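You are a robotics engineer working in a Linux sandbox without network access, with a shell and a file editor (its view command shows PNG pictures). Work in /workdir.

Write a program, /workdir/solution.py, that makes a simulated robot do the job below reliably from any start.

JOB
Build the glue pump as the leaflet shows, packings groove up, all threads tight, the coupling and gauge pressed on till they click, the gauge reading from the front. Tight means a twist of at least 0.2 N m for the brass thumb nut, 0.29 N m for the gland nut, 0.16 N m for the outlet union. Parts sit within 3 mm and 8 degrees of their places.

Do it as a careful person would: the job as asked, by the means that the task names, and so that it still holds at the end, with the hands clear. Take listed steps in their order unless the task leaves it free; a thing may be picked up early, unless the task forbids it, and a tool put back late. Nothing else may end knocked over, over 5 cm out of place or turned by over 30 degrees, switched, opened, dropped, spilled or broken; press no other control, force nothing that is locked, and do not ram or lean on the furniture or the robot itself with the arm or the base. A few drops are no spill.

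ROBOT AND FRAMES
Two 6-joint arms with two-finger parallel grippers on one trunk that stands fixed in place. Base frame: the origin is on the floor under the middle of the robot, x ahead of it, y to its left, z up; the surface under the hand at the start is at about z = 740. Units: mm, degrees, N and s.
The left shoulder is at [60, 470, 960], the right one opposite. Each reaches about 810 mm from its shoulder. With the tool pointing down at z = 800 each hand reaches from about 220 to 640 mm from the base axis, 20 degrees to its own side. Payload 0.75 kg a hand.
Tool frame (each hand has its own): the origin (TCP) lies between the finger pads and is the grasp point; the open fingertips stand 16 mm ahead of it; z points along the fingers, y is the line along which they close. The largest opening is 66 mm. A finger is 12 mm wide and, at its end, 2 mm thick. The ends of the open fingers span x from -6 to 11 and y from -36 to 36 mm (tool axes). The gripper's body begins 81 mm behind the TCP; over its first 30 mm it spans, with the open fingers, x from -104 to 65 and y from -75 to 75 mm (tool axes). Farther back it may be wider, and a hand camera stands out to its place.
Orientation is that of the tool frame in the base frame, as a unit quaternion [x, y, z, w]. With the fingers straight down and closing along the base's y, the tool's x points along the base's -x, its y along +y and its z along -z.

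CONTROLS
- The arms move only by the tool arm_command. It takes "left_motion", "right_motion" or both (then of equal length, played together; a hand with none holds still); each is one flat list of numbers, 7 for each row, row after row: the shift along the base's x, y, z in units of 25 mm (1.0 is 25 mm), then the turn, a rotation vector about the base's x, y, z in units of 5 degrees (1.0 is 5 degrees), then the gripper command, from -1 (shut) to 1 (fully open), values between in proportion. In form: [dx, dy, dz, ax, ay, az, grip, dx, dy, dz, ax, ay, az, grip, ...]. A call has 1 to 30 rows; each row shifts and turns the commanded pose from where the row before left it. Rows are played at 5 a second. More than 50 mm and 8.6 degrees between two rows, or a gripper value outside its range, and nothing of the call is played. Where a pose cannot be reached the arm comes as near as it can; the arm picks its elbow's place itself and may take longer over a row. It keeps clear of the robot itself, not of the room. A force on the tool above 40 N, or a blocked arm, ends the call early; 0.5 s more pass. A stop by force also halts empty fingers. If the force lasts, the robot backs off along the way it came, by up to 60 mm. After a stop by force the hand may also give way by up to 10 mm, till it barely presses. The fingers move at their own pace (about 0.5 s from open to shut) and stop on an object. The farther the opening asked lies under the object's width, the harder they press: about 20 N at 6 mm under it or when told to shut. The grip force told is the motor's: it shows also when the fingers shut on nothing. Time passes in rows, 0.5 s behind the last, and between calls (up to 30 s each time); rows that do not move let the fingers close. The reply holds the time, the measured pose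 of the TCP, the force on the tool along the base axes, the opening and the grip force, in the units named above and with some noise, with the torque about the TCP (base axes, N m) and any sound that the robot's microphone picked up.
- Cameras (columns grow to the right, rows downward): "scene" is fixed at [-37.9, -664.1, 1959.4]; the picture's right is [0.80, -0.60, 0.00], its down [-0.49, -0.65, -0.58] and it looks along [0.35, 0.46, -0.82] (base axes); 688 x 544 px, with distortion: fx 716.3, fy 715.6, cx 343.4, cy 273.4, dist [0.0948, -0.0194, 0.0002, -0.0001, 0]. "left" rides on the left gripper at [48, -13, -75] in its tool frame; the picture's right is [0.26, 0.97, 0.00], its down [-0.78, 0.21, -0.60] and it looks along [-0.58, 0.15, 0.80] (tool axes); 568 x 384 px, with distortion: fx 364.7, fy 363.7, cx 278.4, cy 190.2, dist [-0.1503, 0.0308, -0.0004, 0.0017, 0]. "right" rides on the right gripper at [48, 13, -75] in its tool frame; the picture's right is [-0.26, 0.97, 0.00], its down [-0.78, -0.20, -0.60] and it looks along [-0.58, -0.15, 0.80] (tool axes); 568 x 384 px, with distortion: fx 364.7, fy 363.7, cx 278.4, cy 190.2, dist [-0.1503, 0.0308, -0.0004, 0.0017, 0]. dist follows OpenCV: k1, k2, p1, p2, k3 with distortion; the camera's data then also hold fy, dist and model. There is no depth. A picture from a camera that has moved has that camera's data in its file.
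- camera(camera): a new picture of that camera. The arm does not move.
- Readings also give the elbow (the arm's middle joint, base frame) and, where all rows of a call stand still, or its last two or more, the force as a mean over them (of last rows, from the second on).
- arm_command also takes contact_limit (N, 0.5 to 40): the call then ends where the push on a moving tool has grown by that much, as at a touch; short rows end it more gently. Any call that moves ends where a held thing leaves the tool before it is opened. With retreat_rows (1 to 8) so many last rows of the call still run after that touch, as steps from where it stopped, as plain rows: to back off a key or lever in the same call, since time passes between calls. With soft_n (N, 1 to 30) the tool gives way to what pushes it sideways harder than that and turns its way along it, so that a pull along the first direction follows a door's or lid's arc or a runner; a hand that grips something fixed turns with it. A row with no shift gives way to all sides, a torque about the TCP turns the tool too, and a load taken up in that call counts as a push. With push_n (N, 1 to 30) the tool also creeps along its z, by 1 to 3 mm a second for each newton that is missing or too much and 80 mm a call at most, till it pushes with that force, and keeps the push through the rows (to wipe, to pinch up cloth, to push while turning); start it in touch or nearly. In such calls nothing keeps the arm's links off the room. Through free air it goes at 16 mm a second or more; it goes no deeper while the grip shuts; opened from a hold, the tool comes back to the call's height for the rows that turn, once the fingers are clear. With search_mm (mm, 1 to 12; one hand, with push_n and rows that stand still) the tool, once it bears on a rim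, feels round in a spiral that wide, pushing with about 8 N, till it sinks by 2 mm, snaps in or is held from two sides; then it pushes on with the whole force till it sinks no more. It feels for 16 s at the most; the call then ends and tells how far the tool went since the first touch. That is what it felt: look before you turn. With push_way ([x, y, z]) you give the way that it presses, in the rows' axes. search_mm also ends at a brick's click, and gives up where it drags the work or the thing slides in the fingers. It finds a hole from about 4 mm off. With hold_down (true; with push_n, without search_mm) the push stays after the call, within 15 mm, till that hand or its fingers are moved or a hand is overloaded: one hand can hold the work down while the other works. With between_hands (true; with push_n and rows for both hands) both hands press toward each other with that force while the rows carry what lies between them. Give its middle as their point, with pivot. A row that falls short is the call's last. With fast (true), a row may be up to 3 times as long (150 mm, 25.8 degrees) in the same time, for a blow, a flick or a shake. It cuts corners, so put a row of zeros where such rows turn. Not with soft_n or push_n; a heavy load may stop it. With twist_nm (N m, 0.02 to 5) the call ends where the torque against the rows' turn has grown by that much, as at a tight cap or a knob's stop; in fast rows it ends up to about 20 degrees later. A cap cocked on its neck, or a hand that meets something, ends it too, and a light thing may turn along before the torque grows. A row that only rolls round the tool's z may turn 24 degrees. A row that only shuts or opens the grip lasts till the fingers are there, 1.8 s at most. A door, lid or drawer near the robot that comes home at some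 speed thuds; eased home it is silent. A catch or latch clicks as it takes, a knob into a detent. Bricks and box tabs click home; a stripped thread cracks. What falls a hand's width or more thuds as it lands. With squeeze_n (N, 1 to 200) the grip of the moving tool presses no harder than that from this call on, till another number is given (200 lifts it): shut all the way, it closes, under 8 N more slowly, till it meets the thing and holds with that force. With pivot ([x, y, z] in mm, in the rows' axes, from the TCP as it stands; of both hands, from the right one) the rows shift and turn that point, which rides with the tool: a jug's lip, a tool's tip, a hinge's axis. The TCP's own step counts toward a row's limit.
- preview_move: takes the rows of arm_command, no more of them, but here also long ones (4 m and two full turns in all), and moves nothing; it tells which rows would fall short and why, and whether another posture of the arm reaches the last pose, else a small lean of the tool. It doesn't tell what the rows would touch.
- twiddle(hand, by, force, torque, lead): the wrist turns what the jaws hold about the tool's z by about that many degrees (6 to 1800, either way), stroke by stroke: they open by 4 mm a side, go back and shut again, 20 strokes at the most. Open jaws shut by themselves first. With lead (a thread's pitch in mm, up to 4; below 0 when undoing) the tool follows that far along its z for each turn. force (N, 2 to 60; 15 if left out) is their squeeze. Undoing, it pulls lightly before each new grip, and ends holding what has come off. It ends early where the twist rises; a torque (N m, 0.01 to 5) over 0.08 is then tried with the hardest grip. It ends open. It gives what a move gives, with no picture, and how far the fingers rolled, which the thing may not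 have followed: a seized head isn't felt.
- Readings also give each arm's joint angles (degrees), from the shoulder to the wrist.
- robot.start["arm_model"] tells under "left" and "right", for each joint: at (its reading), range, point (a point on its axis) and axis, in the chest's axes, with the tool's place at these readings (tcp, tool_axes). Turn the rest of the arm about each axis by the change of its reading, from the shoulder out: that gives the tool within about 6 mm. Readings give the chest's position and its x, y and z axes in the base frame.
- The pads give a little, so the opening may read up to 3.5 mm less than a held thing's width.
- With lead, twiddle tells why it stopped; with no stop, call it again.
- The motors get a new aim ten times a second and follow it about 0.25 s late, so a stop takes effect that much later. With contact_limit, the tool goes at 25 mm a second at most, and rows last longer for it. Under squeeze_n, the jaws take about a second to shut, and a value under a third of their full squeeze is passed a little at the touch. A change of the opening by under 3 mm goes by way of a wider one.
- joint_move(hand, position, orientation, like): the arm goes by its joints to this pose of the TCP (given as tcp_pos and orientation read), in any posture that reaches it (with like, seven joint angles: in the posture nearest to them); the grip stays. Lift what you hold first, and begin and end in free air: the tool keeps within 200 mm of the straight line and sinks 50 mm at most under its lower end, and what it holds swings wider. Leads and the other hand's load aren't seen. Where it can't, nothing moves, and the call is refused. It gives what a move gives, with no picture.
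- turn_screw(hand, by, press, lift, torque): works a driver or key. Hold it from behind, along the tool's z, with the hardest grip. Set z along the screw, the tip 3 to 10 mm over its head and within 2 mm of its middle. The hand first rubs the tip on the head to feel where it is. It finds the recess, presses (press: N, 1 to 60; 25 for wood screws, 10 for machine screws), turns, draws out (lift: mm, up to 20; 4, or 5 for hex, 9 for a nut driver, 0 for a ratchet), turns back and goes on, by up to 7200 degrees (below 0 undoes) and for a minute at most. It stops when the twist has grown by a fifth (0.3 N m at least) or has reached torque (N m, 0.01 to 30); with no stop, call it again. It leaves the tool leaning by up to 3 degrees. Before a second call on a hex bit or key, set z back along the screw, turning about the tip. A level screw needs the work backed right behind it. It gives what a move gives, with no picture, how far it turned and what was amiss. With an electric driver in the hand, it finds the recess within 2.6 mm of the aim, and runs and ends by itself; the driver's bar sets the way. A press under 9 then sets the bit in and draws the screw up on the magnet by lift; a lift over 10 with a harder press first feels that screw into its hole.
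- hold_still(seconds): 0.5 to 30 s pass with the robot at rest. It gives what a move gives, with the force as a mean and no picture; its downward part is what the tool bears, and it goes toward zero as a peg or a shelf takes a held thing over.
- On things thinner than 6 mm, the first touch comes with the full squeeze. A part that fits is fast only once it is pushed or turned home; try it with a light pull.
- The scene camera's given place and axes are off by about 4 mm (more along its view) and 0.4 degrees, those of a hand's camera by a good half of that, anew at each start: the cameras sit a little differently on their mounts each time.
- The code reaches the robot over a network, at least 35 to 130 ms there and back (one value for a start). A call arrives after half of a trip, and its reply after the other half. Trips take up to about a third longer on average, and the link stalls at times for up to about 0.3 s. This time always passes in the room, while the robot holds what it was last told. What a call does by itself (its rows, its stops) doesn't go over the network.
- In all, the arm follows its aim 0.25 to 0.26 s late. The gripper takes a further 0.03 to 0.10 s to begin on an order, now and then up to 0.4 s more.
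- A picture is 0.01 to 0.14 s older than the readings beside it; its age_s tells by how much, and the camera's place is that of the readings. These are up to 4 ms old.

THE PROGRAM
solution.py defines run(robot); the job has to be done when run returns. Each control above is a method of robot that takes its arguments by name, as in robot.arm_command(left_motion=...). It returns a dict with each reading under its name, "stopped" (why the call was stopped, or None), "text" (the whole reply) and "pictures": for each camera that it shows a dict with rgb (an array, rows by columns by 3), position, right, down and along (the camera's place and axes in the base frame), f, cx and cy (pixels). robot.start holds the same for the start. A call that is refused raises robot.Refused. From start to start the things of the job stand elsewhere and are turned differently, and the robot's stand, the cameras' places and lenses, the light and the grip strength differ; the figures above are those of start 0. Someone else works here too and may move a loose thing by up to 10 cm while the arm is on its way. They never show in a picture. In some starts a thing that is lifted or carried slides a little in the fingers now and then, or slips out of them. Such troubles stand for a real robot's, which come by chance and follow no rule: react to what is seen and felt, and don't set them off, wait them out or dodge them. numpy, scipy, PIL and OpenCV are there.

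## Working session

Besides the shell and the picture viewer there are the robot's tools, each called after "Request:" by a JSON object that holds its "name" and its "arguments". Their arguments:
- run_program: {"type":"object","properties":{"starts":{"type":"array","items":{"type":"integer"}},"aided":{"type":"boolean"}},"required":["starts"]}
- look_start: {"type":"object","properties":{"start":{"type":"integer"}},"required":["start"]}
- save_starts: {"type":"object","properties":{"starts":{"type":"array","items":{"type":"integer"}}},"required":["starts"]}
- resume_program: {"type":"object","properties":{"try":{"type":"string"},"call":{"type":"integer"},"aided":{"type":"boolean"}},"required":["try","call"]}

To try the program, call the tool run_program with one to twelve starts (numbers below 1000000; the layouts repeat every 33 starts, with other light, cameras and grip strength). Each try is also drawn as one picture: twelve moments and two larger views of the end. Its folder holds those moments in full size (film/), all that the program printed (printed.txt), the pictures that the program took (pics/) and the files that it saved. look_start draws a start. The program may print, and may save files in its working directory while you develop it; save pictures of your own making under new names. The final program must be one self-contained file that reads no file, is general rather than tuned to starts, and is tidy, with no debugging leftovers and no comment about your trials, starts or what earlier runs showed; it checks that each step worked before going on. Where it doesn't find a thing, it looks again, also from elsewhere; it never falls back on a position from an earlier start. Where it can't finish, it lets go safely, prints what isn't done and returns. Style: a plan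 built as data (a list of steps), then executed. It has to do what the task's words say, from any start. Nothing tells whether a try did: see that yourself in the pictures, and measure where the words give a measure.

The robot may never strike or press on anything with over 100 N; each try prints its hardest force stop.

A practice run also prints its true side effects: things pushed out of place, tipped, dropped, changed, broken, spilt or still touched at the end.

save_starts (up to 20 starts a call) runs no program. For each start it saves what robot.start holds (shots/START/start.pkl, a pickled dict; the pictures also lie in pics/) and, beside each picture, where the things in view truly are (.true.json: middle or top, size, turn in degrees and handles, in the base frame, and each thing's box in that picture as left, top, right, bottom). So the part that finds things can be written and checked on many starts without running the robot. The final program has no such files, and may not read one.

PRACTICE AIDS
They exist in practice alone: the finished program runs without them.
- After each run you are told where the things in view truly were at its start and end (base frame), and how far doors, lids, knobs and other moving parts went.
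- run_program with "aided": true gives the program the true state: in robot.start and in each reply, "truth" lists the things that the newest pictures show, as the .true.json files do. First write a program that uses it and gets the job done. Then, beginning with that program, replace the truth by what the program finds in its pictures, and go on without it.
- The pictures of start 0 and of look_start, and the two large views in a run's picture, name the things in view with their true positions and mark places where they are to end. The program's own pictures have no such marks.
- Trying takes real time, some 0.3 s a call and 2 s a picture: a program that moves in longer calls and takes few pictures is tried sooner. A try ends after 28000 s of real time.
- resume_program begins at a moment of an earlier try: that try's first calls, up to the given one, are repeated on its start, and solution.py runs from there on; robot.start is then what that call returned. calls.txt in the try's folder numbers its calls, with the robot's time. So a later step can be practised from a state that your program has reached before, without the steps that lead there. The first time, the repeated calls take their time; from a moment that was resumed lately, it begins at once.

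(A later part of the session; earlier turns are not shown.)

```bash
cd /workdir; ls -la . src dev; wc -l src/*.py dev/*.py; cat src/a_arm.py
```

```text
.:
total 2848
drwxr-xr-x 11 agent agent    4096 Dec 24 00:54 .
drwxr-xr-x 22 root  root     4096 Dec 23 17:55 ..
drwxr-xr-x  3 agent agent    4096 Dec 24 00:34 dev
-rw-r--r--  1 agent agent 2860050 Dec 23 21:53 follow.txt
drwxr-xr-x  2 agent agent    4096 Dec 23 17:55 pics
drwxr-xr-x 52 agent agent    4096 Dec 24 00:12 runs
drwxr-xr-x 35 agent agent    4096 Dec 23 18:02 shots
-rw-r--r--  1 agent agent    1980 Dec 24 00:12 solution.py
drwxr-xr-x  3 agent agent    4096 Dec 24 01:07 src
drwxr-xr-x  3 agent agent    4096 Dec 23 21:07 src_v1
drwxr-xr-x  3 agent agent    4096 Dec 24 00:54 src_v2
drwxr-xr-x  3 agent agent    4096 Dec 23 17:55 start0
drwxr-xr-x  2 agent agent    4096 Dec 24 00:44 tmp

dev:
total 92
drwxr-xr-x  3 agent agent 4096 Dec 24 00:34 .
drwxr-xr-x 11 agent agent 4096 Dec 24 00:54 ..
drwxr-xr-x  2 agent agent 4096 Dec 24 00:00 __pycache__
-rw-r--r--  1 agent agent 1713 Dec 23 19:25 data.py
-rw-r--r--  1 agent agent 2176 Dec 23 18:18 ex.py
-rw-r--r--  1 agent agent  757 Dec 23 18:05 geo.py
-rw-r--r--  1 agent agent 1128 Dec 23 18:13 kin.py
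-rw-r--r--  1 agent agent 4350 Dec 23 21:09 lab.py
-rw-r--r--  1 agent agent 3476 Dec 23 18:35 m0.py
-rw-r--r--  1 agent agent 6044 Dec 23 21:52 mock.py
-rwxr-xr-x  1 agent agent  309 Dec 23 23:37 n.sh
-rw-r--r--  1 agent agent  347 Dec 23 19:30 ov.py
-rw-r--r--  1 agent agent  964 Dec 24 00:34 pic.py
-rw-r--r--  1 agent agent  565 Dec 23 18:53 pics.py
-rw-r--r--  1 agent agent  539 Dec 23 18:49 rec.py
-rw-r--r--  1 agent agent  471 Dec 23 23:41 s.sh
-rw-r--r--  1 agent agent  991 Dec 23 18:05 sheet.py
-rw-r--r--  1 agent agent 1323 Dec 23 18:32 v0.py
-rw-r--r--  1 agent agent 4955 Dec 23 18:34 v1.py
-rw-r--r--  1 agent agent  434 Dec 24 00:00 x.py

src:
total 116
drwxr-xr-x  3 agent agent  4096 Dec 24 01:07 .
drwxr-xr-x 11 agent agent  4096 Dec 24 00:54 ..
drwxr-xr-x  2 agent agent  4096 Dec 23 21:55 __pycache__
-rw-r--r--  1 agent agent 17336 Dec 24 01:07 a_arm.py
-rw-r--r--  1 agent agent 11809 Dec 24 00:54 b_shapes.py
-rw-r--r--  1 agent agent 14023 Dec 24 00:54 c_sight.py
-rw-r--r--  1 agent agent 14746 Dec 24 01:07 d_world.py
-rw-r--r--  1 agent agent 23537 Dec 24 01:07 e_hands.py
-rw-r--r--  1 agent agent 14680 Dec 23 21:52 f_job.py
   365 src/a_arm.py
   200 src/b_shapes.py
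   241 src/c_sight.py
   269 src/d_world.py
   415 src/e_hands.py
   291 src/f_job.py
    22 dev/data.py
    41 dev/ex.py
    14 dev/geo.py
    25 dev/kin.py
    62 dev/lab.py
    52 dev/m0.py
    86 dev/mock.py
     4 dev/ov.py
    19 dev/pic.py
     8 dev/pics.py
    14 dev/rec.py
    16 dev/sheet.py
    20 dev/v0.py
    80 dev/v1.py
    14 dev/x.py
  2258 total
import re

import cv2
import numpy as np
from scipy import ndimage
from scipy.spatial.transform import Rotation

TABLE = 740.0
UP = np.array([0.0, 0.0, 1.0])
DOWN = np.diag([-1.0, 1.0, -1.0])
JOINTS = [0, 1, 3, 4, 5, 6]
WRIST = 200.0
REACH = 590.0
WIDEST = 66.0
norm = np.linalg.norm


class Trouble(Exception):
    """An attempt did not work."""


class Impasse(Exception):
    """Trying again would not help."""


class Stopped(Trouble):
    """A move ended early."""


def turn(vector):
    """Rotation matrix of a rotation vector in degrees."""
    return cv2.Rodrigues(np.radians(np.asarray(vector, float)))[0]


def spin(degrees):
    return turn([0, 0, degrees])


def turn_between(before, after):
    return Rotation.from_matrix(after @ before.T).as_rotvec(degrees=True)


def heading(vector):
    return np.degrees(np.arctan2(vector[1], vector[0]))


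def wrap(degrees, period=360):
    return (degrees + period / 2) % period - period / 2


def cross(a, b):
    return a[..., [1, 2, 0]] * b[..., [2, 0, 1]] - a[..., [2, 0, 1]] * b[..., [1, 2, 0]]


def hand_axes(bearing, lean=0.0):
    """Fingers down, camera looking toward bearing, fingertips leaning that way."""
    return spin(bearing) @ turn([0, -lean, 0]) @ DOWN


def squared(matrix):
    left, _, right = np.linalg.svd(np.array(matrix, float))
    return left @ right


def camera_axes(picture):
    return squared([picture["right"], picture["down"], picture["along"]]).T


# ------------------------------------------------------------------ the arms

class Arm:
    """Moves one hand to true poses, allowing for joint offsets and joint friction."""

    FRICTION = np.array([0.14, 1.2, 0.33, 0.15, 0.2, 0.3])
    SAG = np.array([0.0, -1.3, -0.45, 0.05, 0.1, 0.0])
    STIFFNESS = np.array([1350.0, 2300.0, 2700.0, 500.0, 750.0, 180.0])

    def __init__(self, robot, name, heard):
        self.robot, self.name, self.heard = robot, name, heard
        self.errors = np.zeros(15)  # joint offsets, camera shift, camera turn, shoulder shift
        model, chest = robot.start["arm_model"][name], np.array(robot.start["chest position"])
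        self.home = np.array(model["at"])[JOINTS]
        self.limits = np.array(model["range"])[JOINTS]
        self.points = np.array(model["point"])[JOINTS] + chest
        self.axes = np.array(model["axis"])[JOINTS]
        self.axes /= norm(self.axes, axis=1)[:, None]
        self.tool = np.array(model["tcp"]) + chest, squared(model["tool_axes"]).T
        self.shoulder = self.points[1]
        self.forearm = np.arange(40, 260, 25)[:, None] * np.sign(self.axes[3] @ (self.points[2] - self.points[4]))
        self.read(robot.start)
        (at, axes, _), picture = self.forward(self.joints), robot.start["pictures"][name]
        self.mount = axes.T @ (picture["position"] - at), axes.T @ camera_axes(picture)
        self.grip = self.opening
        self.sag, self.friction, self.wrist_lead = self.SAG.copy(), self.FRICTION.copy(), self.FRICTION.copy()
        self.doubt = np.array([np.diag([0.1 + 0.15 * f, 0.3 * f]) ** 2 for f in self.FRICTION])
        self.lose_aim()

    def forward(self, joints):
        """Tool position, tool axes and Jacobian (per radian) at these joint angles."""
        rotation, shift, axes, points = np.eye(3), np.zeros(3), [], []
        for axis, point, angle in zip(self.axes, self.points, joints - self.home):
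            axes.append(rotation @ axis)
            points.append(rotation @ point + shift)
            step = turn(axis * angle)
            shift = rotation @ (point - step @ point) + shift
            rotation = rotation @ step
        position, axes = rotation @ self.tool[0] + shift, np.array(axes)
        return position, rotation @ self.tool[1], np.c_[cross(axes, position - points), axes].T

    def inverse(self, position, axes, joints):
        joints = np.array(joints, float)
        for _ in range(40):
            at, turned, jacobian = self.forward(joints)
            miss = np.r_[position - at, np.radians(turn_between(turned, axes))]
            step = np.degrees(np.linalg.lstsq(jacobian, miss, rcond=None)[0])
            joints += step * min(1, 15 / (abs(step).max() + 1e-9))
            if abs(step).max() < 2e-3:
                return joints
        raise Trouble(f"the {self.name} hand does not reach {np.round(position)}")

    def read(self, reply):
        self.reply = reply
        self.read_pose = (np.array(reply[self.name + "_tcp_pos"]),
                          Rotation.from_quat(reply[self.name + "_orientation"]).as_matrix())
        self.joints = np.array(reply[self.name + "_joint angles"])[JOINTS]
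        at, _, jacobian = self.forward(self.joints)
        self.joints += np.degrees(np.linalg.pinv(jacobian[:3]) @ (self.read_pose[0] - at))
        self.opening = reply[self.name + "_opening"]
        self.listen(reply)

    def listen(self, reply):
        for sounds in re.findall(r"heard: (.*)", reply.get("text", "")):
            self.heard += re.findall(r"\w+", sounds)

    def truly(self, joints):
        position, axes, jacobian = self.forward(joints + self.errors[:6])
        return position + self.errors[12:], axes, jacobian

    def pose(self):
        """Where the tool truly is."""
        return self.truly(self.joints)[:2]

    def hull(self, joints, points):
        """These points of the tool, and the underside of the forearm, in the room."""
        position, axes, jacobian = self.truly(joints)
        under = position - WRIST * axes[:, 2] + self.forearm * jacobian[3:, 3] - 32 * UP
        return np.vstack([position + points @ axes.T] + [under + side * jacobian[3:, 1] for side in (-22, 0, 22)])

    def solve(self, position, axes, near=None):
        """Motor angles that truly put the tool at this pose."""
        if near is None:
            out = position - WRIST * axes[:, 2] - self.shoulder
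            roll = wrap(heading(axes[:, 1]) - 90 - heading(out))
            near = np.array([heading(out) * self.axes[0, 2], 20, 90, 0, 65, roll * np.sign(self.axes[5, 2])])
        return self.inverse(position - self.errors[12:], axes, near + self.errors[:6]) - self.errors[:6]

    def play(self, aims, rest=0, **options):
        """Sends motor angles as rows."""
        aims = list(aims) + [aims[-1]] * rest
        for first in range(0, len(aims), 30):
            rows, (at, turned, _) = [], self.forward(self.aim)
            for self.aim in aims[first:first + 30]:
                position, axes, _ = self.forward(self.aim)
                rows += [*(position - at) / 25, *turn_between(turned, axes) / 5, np.clip(self.grip / 33 - 1, -1, 1)]
                at, turned = position, axes
            try:
                self.read(self.robot.arm_command(**{self.name + "_motion": [float(v) for v in rows]}, **options))
                stopped = self.reply["stopped"] or ("out of reach" in self.reply["text"] and "it fell short")
            except self.robot.Refused as refusal:
                stopped = refusal
            if stopped:
                self.lose_aim()
                raise Stopped(f"the {self.name} arm was stopped: {stopped}")

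    def lose_aim(self):
        """After a stop, the commanded pose is only roughly known."""
        self.aim, self.strain, self.way, self.sure = self.joints.copy(), np.zeros(6), np.zeros(6), False

    def regain_aim(self):
        """A move by the joints, to where the arm already is, sets the commanded pose exactly."""
        aim = self.joints + self.lead(self.joints, 0)
        position, axes, _ = self.forward(aim)
        try:
            self.read(self.robot.joint_move(hand=self.name, position=position.tolist(), like=self.reply[self.name + "_joint angles"],
                                            orientation=Rotation.from_matrix(axes).as_quat().tolist()))
            self.aim, self.way, self.sure = aim, np.zeros(6), True
        except self.robot.Refused:
            self.sure = False

    def shares(self, joints):
        """The shares of the learnt sag and friction that each joint has in this posture."""
        position, axes, _ = self.forward(joints)
        reach = norm((position - WRIST * axes[:, 2] - self.shoulder)[:2])
        return np.array([[1, reach / 470, 1, 1, 1, 1], [1, 0.36 + reach / 800, 1, 1, 1, 1]])

    def lead(self, joints, way):
        """How far the command has to lie from these angles for the joints to move that way."""
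        return (self.shares(joints) * [self.sag, way * self.friction]).sum(0)

    def slack_lead(self, share):
        """The present lead, cut back to a share of what it takes to move each joint."""
        return np.clip(self.aim - self.joints, self.lead(self.joints, -share), self.lead(self.joints, share))

    def go(self, path, rest=1, learn=True, **options):
        """Runs along motor angles, leading each joint by its friction."""
        before, last, lead, way, aims = self.joints, self.joints, self.slack_lead(0.7), np.zeros(6), []
        for joints in path:
            moving = abs(joints - last) > 0.04
            way = np.where(moving, np.sign(joints - last), way)
            last = np.where(moving, joints, last)
            lead = np.where(moving, self.lead(joints, way), lead)
            aims.append(joints + lead)
        self.way, self.strain = way, np.zeros(6)
        self.play(self.split(aims, 3 if options.get("fast") else 1), rest, **options)
        self.doubt += np.diag([0.003, 0.002]) ** 2 * norm(self.joints[1:3] - before[1:3]) ** 2 + np.diag([2e-4, 1e-4])
        if learn and self.sure:
            self.learn_friction(way, self.joints - before)

    def learn_friction(self, way, moved):
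        shares, surprises = self.shares(self.joints), self.aim - self.joints - self.lead(self.joints, way)
        for joint in np.flatnonzero(way):
            if abs(moved[joint]) > 0.06 or surprises[joint] * way[joint] > 0:
                sense, doubt = shares[:, joint] * [1, way[joint]], self.doubt[joint]
                gain = doubt @ sense / (sense @ doubt @ sense + 0.13 ** 2)
                self.sag[joint] += gain[0] * np.clip(surprises[joint], -1, 1)
                self.friction[joint] += gain[1] * np.clip(surprises[joint], -1, 1)
                doubt -= np.outer(gain, sense @ doubt)
        self.friction = np.clip(self.friction, 0.3 * self.FRICTION, 2.5 * self.FRICTION)

    def relax(self):
        """Stops pressing, without moving."""
        self.way, self.strain = np.zeros(6), np.zeros(6)
        self.play(self.split([self.joints + self.slack_lead(0.5)]))

    def split(self, aims, stride=1):
        """Adds rows between aims that lie too far apart for one row."""
        rows, last = [], self.aim
        for aim in aims:
            (at, turned, _), (position, axes, _) = self.forward(last), self.forward(aim)
            count = int(max(norm(position - at) / 46, norm(turn_between(turned, axes)) / 8.2) / stride) + 1
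            rows += list(np.linspace(last, aim, count + 1)[1:])
            last = aim
        return rows

    def line(self, position, axes, step=30.0, start=None):
        """Motor angles along a straight line that slows toward its end."""
        path = [self.joints if start is None else start]
        at, turned, _ = self.truly(path[0])
        rotation = turn_between(turned, axes)
        count = int(max(norm(position - at) / step, norm(rotation) / 6)) + 1
        shares = np.linspace(0, 1, count + 1)[1:]
        if norm(position - at) > 8:
            shares = np.r_[shares[:-1], 1 - 0.3 / count, 1]
        for share in shares:
            path.append(self.solve(at + share * (position - at), turn(share * rotation) @ turned, path[-1]))
        return path[1:]

    def swing(self, position, axes, start=None):
        """Motor angles for a long move at height, around the shoulder."""
        start = self.joints if start is None else start
        at, goal = self.truly(start)[0], self.solve(position, axes)
        count = int(max(norm(position - at) / 38, abs(goal - start).max() / 7)) + 1
        path = []
        for share in np.r_[np.linspace(0, 1, count + 1)[1:-1], 1 - 0.3 / count]:
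            joints = start + share * (goal - start)
            point, turned, _ = self.truly(joints)
            point[2] = at[2] + share * (position[2] - at[2])
            path.append(self.solve(self.within_reach(point, turned), turned, joints))
        return path + [goal]

    def within_reach(self, position, axes):
        """The position, drawn toward the shoulder as far as the arm's length asks."""
        out = position - WRIST * axes[:, 2] - self.shoulder
        spare = np.sqrt(max(REACH ** 2 - out[2] ** 2, 0)) / norm(out[:2])
        return position - np.r_[out[:2], 0] * max(1 - spare, 0)

    def rates(self, point):
        """Where a point of the tool is, and how it moves for each degree of each joint."""
        position, axes, jacobian = self.truly(self.joints)
        return position + axes @ point, np.radians(jacobian[:3] + cross(jacobian[3:].T, axes @ point).T)

    def above(self, point, goal, height):
        """From where the shoulder alone would lower a point of the tool by that height onto goal."""
        rates = self.rates(point)[1][:, 1]
        return goal + rates * height / rates[2]

    def trim(self, point, goal, tolerance, arc=False):
        """Brings a point of the tool over goal, or onto the shoulder's arc through it.

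        The joints stick and slip, so the wrist takes a run-up and tries till it comes to rest well.
        """
        for _ in range(8):
            at, rates = self.rates(point)
            miss = (self.above(point, goal, arc * (at - goal)[2]) - at)[:2]
            step = np.linalg.solve(rates[:2, 3:5], miss)
            off = abs(step) * norm(rates[:2, 3:5], axis=0) > tolerance
            if not off.any():
                break
            if norm(miss) > 5:
                position, axes = self.pose()
                self.go(self.line(position + [*miss, 0], axes))
                continue
            way, target = np.r_[0, 0, 0, -1.0 * off, 0], self.joints + np.r_[0, 0, 0, step, 0]
            aim = np.where(way, target + self.lead(target, 0) + way * self.wrist_lead, self.aim)
            self.play([aim - way * share for share in (1.7, 1.7, 0.8, 0.2, 0)])
            self.way = np.where(way, way, self.way)
            self.wrist_lead += 0.5 * way * np.clip(target - self.joints, -0.5, 0.5)
        note("trim", tries=_, miss=miss)

    def nudge(self, step, rows):
        """A short move, in which joints that go on their way keep the lead that they were seen to need."""
        way = np.sign(step) * (abs(step) > 0.05)
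        first = self.joints + np.where((way == 0) | (way == self.way), self.aim - self.joints, self.lead(self.joints, way))
        self.way = np.where(way, way, self.way)
        self.play(self.split(np.linspace(first, first + step * abs(way), rows + 1)[1:]), 1)

    def descend(self, point, goal):
        """Lowers a point of the tool onto goal with shoulder and wrist, or till it rests on something."""
        owed = 0.0
        for _ in range(5):
            at, rates = self.rates(point)
            drop = at[2] - goal[2]
            short = min(drop / 2, 0.08 * drop * (drop > 5) + 4 * (self.way[1] * rates[2, 1] >= 0))
            if drop < 0.6 or owed > 9:
                break
            step = np.zeros(6)
            step[[1, 3, 4]] = np.linalg.solve(rates[:, [1, 3, 4]], goal + short * UP - at)
            self.nudge(step, int(drop / 5) + 2)
            owed += self.rates(point)[0][2] - goal[2] - short
        note("descend", tries=_, owed=owed, miss=self.rates(point)[0] - goal)
        if owed > 9:
            self.relax()

    def sink(self, depth, point):
        """Lowers a point of the tool with the shoulder alone, so that the wrist holds still if it meets something."""
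        self.nudge(np.eye(6)[1] * -depth / self.rates(point)[1][2, 1], int(depth / 2.5) + 1)

    def wiggle(self, width, roll=0.0):
        """Lets the wrist circle and roll to and fro, widening and narrowing again; both in degrees."""
        centre = self.aim.copy()
        centre[3:] = (self.joints + self.strain + self.sag)[3:]
        shares = np.r_[np.linspace(0.35, 1, 15), np.linspace(0.9, 0, 9)]
        angles = np.arange(len(shares)) * np.pi / 3.5
        sway = shares * [width * np.cos(angles), width * np.sin(angles), roll * np.sin(0.6 * angles)]
        self.way[3:] = 0
        self.play(centre + sway.T @ np.eye(6)[3:])

    def push(self, point, goal, force):
        """Presses straight down with that force, while the wrist keeps a point of the tool over goal."""
        at, rates = self.rates(point)
        strain = self.forward(self.joints)[2][2] * -force / self.STIFFNESS
        aim = self.aim + strain - self.strain
        aim[1:3] = (self.joints + strain + self.lead(self.joints, np.eye(6)[1] * np.sign(strain)))[1:3]
        aim[3:5] += 0.8 * np.clip(np.linalg.solve(rates[:2, 3:5], (goal - at)[:2]), -0.4, 0.4)
        self.strain = strain
        self.play(self.split(np.linspace(self.aim, aim, 3)[1:]), 1)

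    def lift(self, height, step=30.0, **options):
        position, axes = self.pose()
        self.go(self.line(position + height * UP, axes, step), **options)

    def set_grip(self, opening, **options):
        self.grip = min(opening, WIDEST)
        self.doubt[1:3, 0, 0] += 0.03
        self.play([self.aim], **options)
```

```bash
cd /workdir; cat src/b_shapes.py
```

```text
from a_arm import *
from functools import lru_cache
from scipy.spatial import ConvexHull


# ------------------------------------------------------------------ the parts

class Kind:
    """A sort of part: turned outlines of (radius, height), listed outward over the top and on round.

    A corner with a third entry is too faint to look for. face: the height and the radii of the round top face.
    """

    def __init__(self, name, colour=None, face=None, profile=(), ball=0.0, pieces=(), lines=(), ground=None, period=0):
        self.name, self.colour, self.face, self.ball = name, colour, face, ball
        self.pieces, self.period = pieces, period
        self.ground = ground or face and ("table", face[2] + 8)
        if ball:
            profile = [(0.97 * ball * np.sin(a), ball * (1 + 0.97 * np.cos(a)), 0) for a in np.linspace(0, np.pi, 9)]
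        self.cones, self.rings = np.zeros((0, 6)), np.zeros((0, 6))
        self.lines = np.array(lines, float).reshape(-1, 6)
        if len(profile):
            corners = np.array([corner[:2] for corner in profile], float)
            following = np.roll(corners, -1, 0)
            out = (following - corners)[:, ::-1] * [-1, 1] / norm(following - corners, axis=1)[:, None]
            out += np.roll(out, 1, 0)
            sharp = [len(corner) == 2 and corner[0] > 0 for corner in profile]
            self.cones = np.c_[0 * corners, corners, following][corners[:, 0] + following[:, 0] > 0.01]
            self.rings = np.c_[0 * corners, corners, out / norm(out, axis=1)[:, None]][sharp]
        for piece, (x, y, z) in pieces:
            self.cones = np.vstack([self.cones, piece.cones + [x, y, 0, z, 0, z]])
            self.rings = np.vstack([self.rings, piece.rings + [x, y, 0, z, 0, 0]])
            self.lines = np.vstack([self.lines, piece.lines + [x, y, z] * 2])
        self.height = self.cones[:, 3].max()
        self.radius = (norm(self.cones[:, :2], axis=1) + self.cones[:, [2, 4]].max(1)).max()
        self.mark = np.array([0, 0, face[0] if face else self.height])

    def rests(self):
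        """The ways in which it can lie on a table: (tilt, height of the middle of its underside)."""
        if self.ball or self.pieces or self is GASKET:
            return [(0, 0.0)]
        radii, heights = (np.linspace(self.cones[:, k], self.cones[:, k + 2], 21)[1::2] for k in (2, 3))
        centre = np.array([0, np.average(heights, weights=radii ** 2 * (self.cones[:, 3] - self.cones[:, 5]))])
        corners = np.vstack([self.cones[:, 2:4], self.cones[:, 2:4] * [-1, 1]])
        hull, rests = ConvexHull(corners), []
        for ends, (out, up, offset) in zip(corners[hull.simplices], hull.equations):
            along = (ends - centre) @ [up, -out] / (-offset - up * centre[1])
            if out > -1e-6 and min(along) < -0.15 and max(along) > 0.15:
                rests.append((round(np.degrees(np.arccos(-up))), -offset))
        return sorted(rests)

    @lru_cache(None)
    def columns(self):
        """Upright cylinders (x, y, radius, top) that together hold it."""
        tops = {}
        for x, y, r, z in self.cones[:, :4]:
            tops[x, y, r] = max(z, tops.get((x, y, r), 0))
        if self.ground and self.ground[0] == "green":
            tops.update({(x, y, 27): PLATE for x in np.linspace(-100, 100, 7) for y in (-27, 11, 49)})
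        if self is CASTING:
            tops.update({(0.65 * x, 0.65 * y, 10): 19 for x, y, _ in CORNERS})
        return np.array([(x, y, r, z) for (x, y, r), z in tops.items()
                         if not any(key[:2] == (x, y) and key[2] > r and top >= z for key, top in tops.items())])

    def blocks(self, starts, ways):
        """Which of these rays, in the part's own frame, hit it."""
        cx, cy, r0, z0, r1, z1 = self.cones.T
        (x, y, z), (dx, dy, dz) = starts.T[:, :, None], ways.T[:, :, None]
        x, y, flat = x - cx, y - cy, z0 == z1
        slope = (r1 - r0) / np.where(flat, 1, z1 - z0)
        r, dr = r0 + slope * (z - z0), slope * dz
        a, b, c = dx * dx + dy * dy - dr * dr + 1e-12, x * dx + y * dy - r * dr, x * x + y * y - r * r
        root = np.sqrt(np.maximum(b * b - a * c, 0))
        t = (z0 - z) / (dz + 1e-12)
        r = np.hypot(x + t * dx, y + t * dy)
        hit = flat & (t > 0) & ((r - r0) * (r - r1) <= 0)
        for t in (-b - root) / a, (-b + root) / a:
            hit |= ~flat & (root > 0) & (t > 0) & ((z + t * dz - z0) * (z + t * dz - z1) <= 0)
        return hit.any(1)

    def outline(self, eye, step):
        """Points and tangents of the edges that show from eye, in the part's own frame."""
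        edges = []
        for x, y, r, z, out, up in self.rings:
            count = max(10, int(2 * np.pi * r / step))
            angles = (np.arange(count) + 0.5) * 2 * np.pi / count
            radial = np.c_[np.cos(angles), np.sin(angles), 0 * angles]
            edges.append(np.c_[radial * r + [x, y, z], cross(UP, radial), radial * out + up * UP])
        lines = [(line[:3], line[3:], UP) for line in self.lines]
        for x, y, r, top, r1, bottom in self.cones:
            away = eye[:2] - [x, y]
            if r == r1 and top - bottom > 4 and norm(away) > 1.3 * r:
                for side in -1, 1:
                    radial = spin(heading(away) + side * np.degrees(np.arccos(r / norm(away))))[:, 0]
                    lines.append((radial * r + [x, y, bottom], radial * r + [x, y, top], radial))
        for start, end, out in lines:
            count = max(1, int(norm(end - start) / step / 2))
            points = start + (np.arange(count)[:, None] + 0.5) / count * (end - start)
            edges.append(np.c_[points, np.tile(np.r_[(end - start) / norm(end - start), out], (count, 1))])
        if self.ball:
            # A polished ball shows its rim and, more clearly, the mirrored horizon.
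            toward = (eye - self.ball * UP) / norm(eye - self.ball * UP)
            angles = np.linspace(0, 2 * np.pi, max(20, int(5 * self.ball / step)), endpoint=False)
            level = np.c_[np.cos(angles), np.sin(angles), 0 * angles]
            for out in toward + level, cross(toward, level[::2]):
                out /= norm(out, axis=1)[:, None]
                along = np.roll(out, 1, 0) - np.roll(out, -1, 0)
                edges.append(np.c_[self.ball * (UP + out), along / norm(along, axis=1)[:, None], out])
        points, tangents, out = np.split(np.vstack(edges), 3, axis=1)
        shows = ~self.blocks(points + 0.12 * out, eye - points)
        return points[shows], tangents[shows]


class Body:
    """A part at a place: base is the middle of its underside."""

    def __init__(self, kind, base, axes=np.eye(3)):
        self.kind, self.base, self.axes = kind, np.array(base, float), axes
        self.support = self.shown = self.evidence = 0.0
        self.fell = False

    def point(self, *local):
        return self.base + self.axes @ np.array(local, float)

    def mark(self):
        return self.point(*self.kind.mark)

    def middle(self):
        return self.point(0, 0, self.kind.height / 2)

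    def heading(self):
        return heading(self.axes[:, 1]) - 90

    def tilt(self):
        return np.degrees(np.arccos(np.clip(self.axes[2, 2], -1, 1)))

    def blocks(self, points, eye):
        return self.kind.blocks((points - self.base) @ self.axes, (eye - points) @ self.axes)

    def columns(self):
        """Upright cylinders (x, y, radius, top) that together hold it."""
        kind, (upright, aside) = self.kind, (abs(self.axes[2, 2]), norm(self.axes[:2, 2]))
        if self.tilt() > 25:
            top = self.middle()[2] + upright * kind.height / 2 + aside * kind.radius
            return np.array([[*self.middle()[:2], np.hypot(aside * kind.height / 2, kind.radius), top]])
        columns = kind.columns()
        return np.insert(self.base + columns[:, [0, 1, 3]] @ self.axes.T, 2, columns[:, 2], axis=1)


def resting(kind, rest, bearing, spot):
    """The part lying in one of its ways, its middle over a spot of the ground, its top toward bearing."""
    axes = spin(bearing) @ turn([0, rest[0], 0])
    return Body(kind, spot + rest[1] * UP - axes[:, 2] * [1, 1, 0] * kind.height / 2, axes)


def polygon(corners):
    return [(*a, *b) for a, b in zip(corners, corners[1:] + corners[:1])]


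PACKING = [(6.4, 0), (6.4, 8), (8.4, 8), (9.7, 5, 0), (11.1, 8), (13, 8), (13, 0)]
SEAT = Kind("valve seat", "white", (16, 8.8, 15), [(5.8, 0), (5.8, 13), (8.8, 16), (15, 16), (15, 0)])
LARGE_BALL = Kind("large ball", "bright", (13, 0, 6.8), ball=9.5)
SMALL_BALL = Kind("small ball", "bright", (9.6, 0, 5), ball=7)
CAGE = Kind("ball cage", "brass", (34, 0, 17.6), [(0, 34), (17.2, 34), (18.5, 32.7), (18.5, 0), (15.4, 0), (15.4, 31, 0), (0, 31)])
CYLINDER = Kind("cylinder", "steel", (76, 19.4, 22),
                [(19.4, 0, 0), (19.4, 76), (22, 76), (22, 62.3), (27, 62.3), (27, 59, 0), (23.6, 59, 0), (23.6, 0)])
GASKET = Kind("gasket", "orange", (8, 22.6, 27.4), [(22.6, 0), (22.6, 8), (27.4, 8), (27.4, 0)])
PISTON = Kind("piston", "white", (16, 0, 19), [(0, 101), (4, 101), (6, 98), (6, 16), (19, 16), (19, 0), (0, 0)])
NUT = Kind("thumb nut", "brass", (15, 4.3, 13.2),
           [(4.3, 0), (4.3, 15), (13.2, 15), (13.5, 5.5), (8.5, 5), (8.5, 0)])
RING = Kind("support ring", "brass", (8, 6.6, 13), [(6.3, 0), (6.3, 7), (7.5, 8), (13, 8), (13, 0)])
BLUE = Kind("blue packing", "blue", (8, 6.4, 13), PACKING)
WHITE = Kind("white packing", "white", (8, 6.4, 13), PACKING)
GLAND = Kind("gland nut", "brass", (22, 6.7, 22.7), [(6.7, 16, 0), (6.7, 22), (22.8, 22), (22.8, 0), (18.5, 0), (18.5, 16, 0)])
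COUPLING = Kind("coupling", "red", (24.5, 0, 10), [(0, 24.5), (10, 24.5), (10, 21.3), (7.5, 21.3, 0), (7.5, 17.4, 0), (11, 17.4),
                                                   (11, 0), (6.5, 0), (6.5, 11, 0), (0, 11)])
UNION = Kind("outlet union", "steel", (29, 0, 15), [(0, 45), (4, 45), (4, 31), (15, 29), (15, 0), (11.5, 0), (11.5, 25, 0), (0, 25)])
GAUGE = Kind("gauge", "white", (30, 20, 22.3), [(0, 30), (20, 30), (22.3, 29.5), (22.3, 27.5, 0), (22, 27.4, 0), (22, 14.3), (19.5, 12.3),
                                                (11.5, 12.3), (11.5, 0), (5.5, 0), (4.3, 1.5), (4.3, 12, 0), (0, 12)], period=360)
BOX = Kind("stuffing box", "steel", (43, 14, 18), [(13.5, 14, 0), (13.5, 41.5), (15, 43), (18, 43), (18, 19, 0), (28.5, 19), (28.5, 0)])
EAR = Kind("ear", "green", (17.3, 4.8, 12.5), [(4.8, 6, 0), (4.8, 17.3), (12.5, 17.3), (12.5, 6)])
POCKET = Kind("pocket", "steel", (26, 15.5, 19), [(5.8, 20), (15.5, 20.1, 0), (15.5, 26), (19, 26), (19, 20)])
STUD = Kind("stud", "steel", (121, 0, 3.5), [(0, 121), (2.9, 121), (4, 119.5, 0), (4, 97, 0), (6.5, 97), (6.5, 20), (0, 20)])
BOSS = Kind("outlet boss", "steel", (34, 4.3, 11), [(4.3, 20, 0), (4.3, 32), (6.5, 34), (11, 34), (11, 20)])
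NIPPLE = Kind("gauge nipple", "brass", (38, 0, 2.6), [(0, 38), (2.6, 38), (4, 36, 0), (4, 27.5), (7.7, 27.4, 0), (7.7, 20, 0), (0, 20)],
              lines=polygon([spin(angle) @ [9, 0, 27.5] for angle in range(30, 360, 60)]))
NEEDLE = 225
CORNERS = [spin(angle)[:, 0] * 58 for angle in (90, 210, 330)]
BOSS_AT, NIPPLE_AT, PLATE = (98, 10, 0), (-96.5, 10, 0), 20
CASTING = Kind("top casting", "steel", BOX.face, pieces=[(BOX, (0, 0, 0))] + [(EAR, at) for at in CORNERS], ground=("table", 48), period=120)
PLATE_EDGES = polygon([(-122, -49, 18), (122, -49, 18), (122, 71, 18), (-122, 71, 18)])


def pump_of(pieces):
    return Kind("pump foot", "steel", POCKET.face, pieces=pieces, lines=PLATE_EDGES, ground=("green", 28))


FOOT = pump_of([(POCKET, (0, 0, 0)), (BOSS, BOSS_AT), (NIPPLE, NIPPLE_AT)] + [(STUD, at) for at in CORNERS])
LOOSE = {SEAT: 1, LARGE_BALL: 1, CAGE: 1, CYLINDER: 1, GASKET: 1, PISTON: 1, CASTING: 1, NUT: 3, RING: 1,
         BLUE: 2, WHITE: 1, GLAND: 1, COUPLING: 1, SMALL_BALL: 1, UNION: 1, GAUGE: 1}
```

```bash
cd /workdir; cat src/c_sight.py
```

```text
from b_shapes import *
import copy
from scipy import fft, special


# ------------------------------------------------------------------ the pictures

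FINGER = np.array([(16, -0.3, 9.2, 0, 2), (-25, -17, 19, 3.5, 18), (-36, -21, 27, 4.5, 23),
                   (-48, -26, 30, 6, 26), (-58, -23, 24, 7, 26.5)])


def sample(picture, pixels):
    grid = pixels.reshape(-1, pixels.shape[-2], 2).astype(np.float32)
    found = cv2.remap(picture, grid, None, cv2.INTER_LINEAR, borderMode=cv2.BORDER_REPLICATE)
    return found.reshape(pixels.shape[:-1] + picture.shape[2:])


def edge_field(picture):
    """Each pixel's edge direction as a doubled angle, of length near 1 on a clear edge."""
    dx, dy = (cv2.Sobel(picture, -1, a, 1 - a, scale=1 / 8) for a in (1, 0))
    xx, yy, xy = (cv2.transform(a * b, np.ones((1, 3))) for a, b in ((dx, dx), (dy, dy), (dx, dy)))
    return np.dstack([xx - yy, 2 * xy]) / (xx + yy + 50)[..., None]


class View:
    """One picture of a hand's camera, and where that camera truly was."""

    def __init__(self, arm, picture):
        self.arm, self.opening, self.rgb = arm, arm.opening, picture["rgb"]
        self.picture = cv2.GaussianBlur(self.rgb.astype(np.float32), (0, 0), 0.7)
        self.field = cv2.GaussianBlur(edge_field(self.picture), (0, 0), 1)
        self.focus = np.array([picture["f"], picture.get("fy", picture["f"])])
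        self.middle, self.lens = np.array([picture["cx"], picture["cy"]]), np.array(picture["dist"], float)
        hand = camera_axes(picture) @ arm.mount[1].T
        self.joints = arm.inverse(picture["position"] - hand @ arm.mount[0], hand, arm.joints)
        self.place()
        self.free = self.beside_fingers()

    def place(self):
        errors, mount = self.arm.errors, self.arm.mount
        self.at, self.hand, self.jacobian = self.arm.truly(self.joints)
        self.eye = self.at + self.hand @ (mount[0] + errors[6:9])
        self.axes = self.hand @ turn(errors[9:12]) @ mount[1]

    def imagined(self, joints, opening):
        """What this camera would take in from another posture."""
        view = copy.copy(self)
        view.joints, view.opening = joints, opening
        view.place()
        if opening != self.opening:
            view.free = view.beside_fingers()
        return view

    def pixels(self, points):
        local = (points - self.eye) @ self.axes
        x, y = (np.clip(local[..., k] / np.maximum(local[..., 2], 1), -1.5, 1.5) for k in (0, 1))
        (k1, k2, p1, p2, k3), r = self.lens, x * x + y * y
        gain = 1 + r * (k1 + r * (k2 + r * k3)) + 2 * (p1 * y + p2 * x)
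        return np.stack([x * gain + p2 * r, y * gain + p1 * r], -1) * self.focus + self.middle

    def beside_fingers(self):
        free = np.zeros(self.rgb.shape[:2], np.uint8)
        free[1:-1, 1:-1] = 1
        for side in -1, 1:
            for pair in zip(FINGER, FINGER[1:]):
                corners = np.array([(x, side * (self.opening / 2 + y), row[0])
                                    for row in pair for x in row[1:3] for y in row[3:]])
                hull = cv2.convexHull(self.pixels(self.at + corners @ self.hand.T).astype(np.int32))
                cv2.fillConvexPoly(free, hull, 0)
        return cv2.erode(free, cv2.getStructuringElement(cv2.MORPH_ELLIPSE, (11, 11)))

    def shows(self, pixels):
        return sample(self.free, pixels) > 0

    def edges(self, body, others=(), spacing=3.0, near=None):
        """The body's visible edge points, their pixels, the normals there, and the visible share."""
        step = spacing * norm(body.mark() - self.eye) / self.focus[0]
        points, tangents = body.kind.outline((self.eye - body.base) @ body.axes, step)
        points, tangents = body.base + points @ body.axes.T, tangents @ body.axes.T
        if near:
            close = norm(points - near[0], axis=1) < near[1]
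            points, tangents = points[close], tangents[close]
        if not len(points):
            return points, points[:, :2], points[:, :2], 0.0
        pixels = self.pixels(points)
        along = self.pixels(points + 0.1 * tangents) - pixels
        normals = along[:, ::-1] * [-1, 1] / (norm(along, axis=1)[:, None] + 1e-9)
        keep = self.shows(pixels)
        for other in others:
            keep[keep] = ~other.blocks(points[keep] + 0.004 * (self.eye - points[keep]), self.eye)
        return points[keep], pixels[keep], normals[keep], keep.mean()

    def search(self, body, others, reach, near=None):
        """The shift of the body, across the line of sight, that lays its edges on the picture's."""
        _, pixels, normals, _ = self.edges(body, others, 4.0, near)
        if len(pixels) < 8:
            return 0.0, np.zeros(3)
        depth = max((body.mark() - self.eye) @ self.axes[:, 2], 50)
        reach = int(reach * self.focus[0] / depth) + 2
        steps = np.arange(-reach, reach + 1, 1 + reach // 16)
        shifts = np.stack(np.meshgrid(steps, steps), -1).reshape(-1, 2)
        doubled = np.c_[normals[:, 0] ** 2 - normals[:, 1] ** 2, 2 * normals.prod(1)]
        scores = (sample(self.field, pixels + shifts[:, None]) * doubled).sum(2).mean(1)
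        best = np.argmax(scores - 0.03 * (norm(shifts, axis=1) / reach) ** 2)
        level = np.eye(3)[:2]
        rates = self.pixels(body.mark() + level) - self.pixels(body.mark())
        return scores[best], np.linalg.lstsq(rates.T, shifts[best], rcond=None)[0] @ level

    def nearest_edges(self, pixels, normals, width):
        """How far along each normal the picture's edge lies, and how clear it is."""
        offsets = np.arange(-width - 1.5, width + 1.51, 0.5)
        across, along = pixels[:, None] + offsets[:, None] * normals[:, None], normals[:, None, ::-1] * [1, -1]
        profile = sum(sample(self.picture, across + k * along) for k in (-1, 0, 1)) / 3
        slope, offsets = norm(profile[:, 2:] - profile[:, :-2], axis=2), offsets[2:-2]
        before, here, after = slope[:, :-2], slope[:, 1:-1], slope[:, 2:]
        merit = (here >= before) * (here > after) * np.sqrt(here) * np.exp(-(offsets / width) ** 2)
        best = np.arange(len(merit)), merit.argmax(1)
        before, here, after, found = before[best], here[best], after[best], merit[best] > 0
        miss = offsets[best[1]] + found * 0.25 * (before - after) / np.minimum(before - 2 * here + after, -1e-6)
        return miss, found * here ** 2 / (here ** 2 + 64)

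    def fit(self, guess, others=(), reach=0.0, doubt=(5, 5, 0.01, 0.01, 0.01, 3), frame=np.eye(3), near=None):
        """The pose near guess that the picture shows. doubt: mm along and degrees about frame's axes."""
        body = Body(guess.kind, guess.base, guess.axes)
        if reach:
            body.base += self.search(body, others, reach, near)[1]
        prior, moved = np.diag(np.r_[doubt[:3], np.radians(doubt[3:])] ** -2.0), np.zeros(6)
        for width in 3.5, 2.5, 2.0, 1.5, 1.5:
            points, pixels, normals, body.shown = self.edges(body, others, near=near)
            if len(points) < 12:
                body.support = body.evidence = 0.0
                return body
            miss, clear = self.nearest_edges(pixels, normals, width)
            rates = np.stack([((self.pixels(points + 0.01 * way) - pixels) * normals).sum(1) for way in np.eye(3)], 1)
            mark = body.mark()
            rates = 100 * np.c_[rates @ frame, cross(points - mark, rates) @ frame]
            step = np.zeros(6)
            for _ in range(3):
                weights = clear / (1 + ((miss - rates @ step) / (0.4 * width)) ** 2) / 4
                step = np.linalg.solve((rates.T * weights) @ rates + prior, (rates.T * weights) @ miss - prior @ moved)
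            moved += step
            rotation = turn(np.degrees(frame @ step[3:]))
            body.axes, body.base = rotation @ body.axes, mark + frame @ step[:3] + rotation @ (body.base - mark)
            body.support = np.mean(clear * np.exp(-(miss - rates @ step) ** 2))
            body.evidence = (body.support - 0.3) * len(points)
        return body

    def lying_at(self, kind, spot, others, reach, rests):
        """The part in that of its resting poses, its middle on the line of sight to spot, which the picture bears out best."""
        guesses = []
        for rest in rests:
            rise = resting(kind, rest, 0, spot).middle()[2] - spot[2]
            under = spot + (self.eye - spot) * [1, 1, 0] * rise / (self.eye - spot)[2]
            turned = []
            for bearing in range(0, kind.period if kind.pieces else 360 if rest[0] % 180 else 1, 12):
                body = resting(kind, rest, bearing, under)
                score, shift = self.search(body, others, reach)
                body.base += shift
                turned.append((score, body))
            guesses += sorted(turned, key=lambda guess: -guess[0])[:4]
        return max((self.fit(body, others, doubt=(5, 5, 0.5, 1, 1, 8)) for _, body in guesses), key=lambda fit: fit.evidence)

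    def table_colour(self):
        """The table is the bluest large surface in a picture."""
        colours = cv2.blur(self.rgb, (5, 5))[::4, ::4][self.free[::4, ::4] > 0]
        colours = colours[colours[:, 1] > 55]
        if len(colours) < 100:
            return np.array([130, 150, 165])
        blueness = tint_of(colours) @ [-1, 1] - abs(tint_of(colours).sum(1) + 0.07) / 2
        return np.median(colours[abs(blueness - np.percentile(blueness, 85)) < 0.05], 0)

    def turned_to_fit(self, body):
        """How well each heading, in steps of one degree, lays the body's edges on the picture's."""
        points, tangents = body.kind.outline(UP * 1e4, 4.0)
        spins = np.array([spin(angle).T for angle in range(360)])
        pixels = self.pixels(body.base + points @ spins)
        x, y = np.moveaxis(self.pixels(body.base + (points + 0.1 * tangents) @ spins) - pixels, -1, 0)
        field = sample(cv2.GaussianBlur(self.field, (0, 0), 1.1), pixels)
        agreement = (field[..., 0] * (y * y - x * x) - field[..., 1] * 2 * x * y) / (x * x + y * y + 1e-9)
        return ((agreement - 0.1) * self.shows(pixels)).mean(1)

    def needle(self, gauge):
        """How red the dial is along each heading, in steps of one degree."""
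        spokes = np.array([spin(angle)[:, 0] for angle in range(360)])[:, None] * np.arange(6, 15, 0.5)[:, None]
        pixels = self.pixels(gauge.mark() + spokes)
        red = tint_of(sample(self.picture, pixels))[..., 0]
        return ndimage.gaussian_filter1d(((red - np.median(red)) * self.shows(pixels)).mean(1), 2, mode="wrap")

    def candidates(self, kinds):
        """Places on the table where a round top face of these kinds seems to lie."""
        height, size = self.eye[2] - TABLE, 600
        scale, nadir = height / 300, self.eye[:2]
        ahead = self.axes[:2, 2] / max(-self.axes[2, 2], 0.5)
        corner = nadir + ahead * height * 0.8 - size / 2 * scale
        grid = np.dstack([*np.meshgrid(np.arange(size), np.arange(size), indexing="ij")]) * scale + corner
        pixels = self.pixels(np.dstack([grid, np.full((size, size), TABLE)]))
        flat, free = sample(self.picture, pixels), self.shows(pixels)
        kx, ky = np.meshgrid(fft.fftfreq(size), fft.rfftfreq(size), indexing="ij")
        k, angle = (2 * np.pi * np.hypot(kx, ky) + 1e-6).astype(np.float32), np.arctan2(ky, kx).astype(np.float32)
        field, soft = edge_field(flat) * free[..., None], np.exp(-0.3 * k * k)
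        edges = soft * (fft.rfft2(field[..., 1]) * np.sin(2 * angle) - fft.rfft2(field[..., 0]) * np.cos(2 * angle))
        tints = {name: soft * fft.rfft2(like * free) for name, like in likeness(flat, self.table_colour()).items()}
        for kind in kinds:
            z, inner, outer = kind.face
            grow = height / (height - z)
            radii = [r * grow / scale * k for r in (inner, outer) if r]
            rings = fft.irfft2(edges * sum(special.j0(x) - 2 * special.j1(x) / x for x in radii)) / len(radii)
            tint = fft.irfft2(tints[kind.colour] * special.j0((inner + outer) / 2 * grow / scale * k))
            around = fft.irfft2(tints[kind.ground[0]] * special.j0(kind.ground[1] * grow / scale * k))
            score = rings * (0.15 + 0.85 * tint) * np.clip(around / (0.85 if kind.ball else 0.6) + 0.1, 0, 1)
            peaks = np.argwhere((score == cv2.dilate(score, np.ones((15, 15)))) & (score > 0.22))
            for peak in sorted(peaks, key=lambda at: -score[tuple(at)])[:LOOSE.get(kind, 1) + 3]:
                yield score[tuple(peak)], Body(kind, [*nadir + (grid[tuple(peak)] - nadir) / grow, TABLE])


def tint_of(rgb):
    """Redness and blueness against green, which do not change with the brightness."""
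    logs = np.log(np.asarray(rgb, np.float32) + 8)
    return logs[..., [0, 2]] - logs[..., 1:2]


def likeness(rgb, table):
    """How much each pixel looks like each of the materials."""
    red, blue = np.moveaxis(tint_of(rgb) - tint_of(table), -1, 0)
    light = rgb[..., 1] / np.float32(table[1])
    glare = np.clip((rgb.min(-1) - 205) / 30, 0, 1)

    def within(value, low, high, soft=0.06):
        return np.clip(np.minimum(value - low, high - value) / soft + 0.5, 0, 1)

    return {"table": within(red, -0.13, 0.08, 0.04) * within(blue, -0.07, 0.1, 0.04) * within(light, 0.5, 9),
            "black": within(light, -1, 0.55) * within(blue, -0.15, 0.2),
            "bright": within(light / (cv2.medianBlur(rgb[..., 1].astype(np.uint8), 31) + 1.0) * table[1], 1.08, 9, 0.15)
            * within(blue, -0.3, 0.1),
            "steel": within(red, -0.2, 0.24) * within(blue, -0.2, 0.15),
            "white": np.maximum(within(red - blue, 0.09, 0.42) * within(blue, -0.24, 0.03), glare),
            "brass": np.maximum(within(red, 0.1, 0.55) * within(blue, -1.4, -0.2), 0.7 * glare),
            "orange": within(red, 0.5, 1.3) * within(blue, -1.5, -0.33),
            "red": within(red, 0.6, 3) * within(blue, -0.75, 0.3),
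            "blue": within(red, -2, -0.25) * within(blue, 0.15, 1),
            "green": within(red, -0.8, -0.04) * within(blue, -0.6, -0.16)}
```

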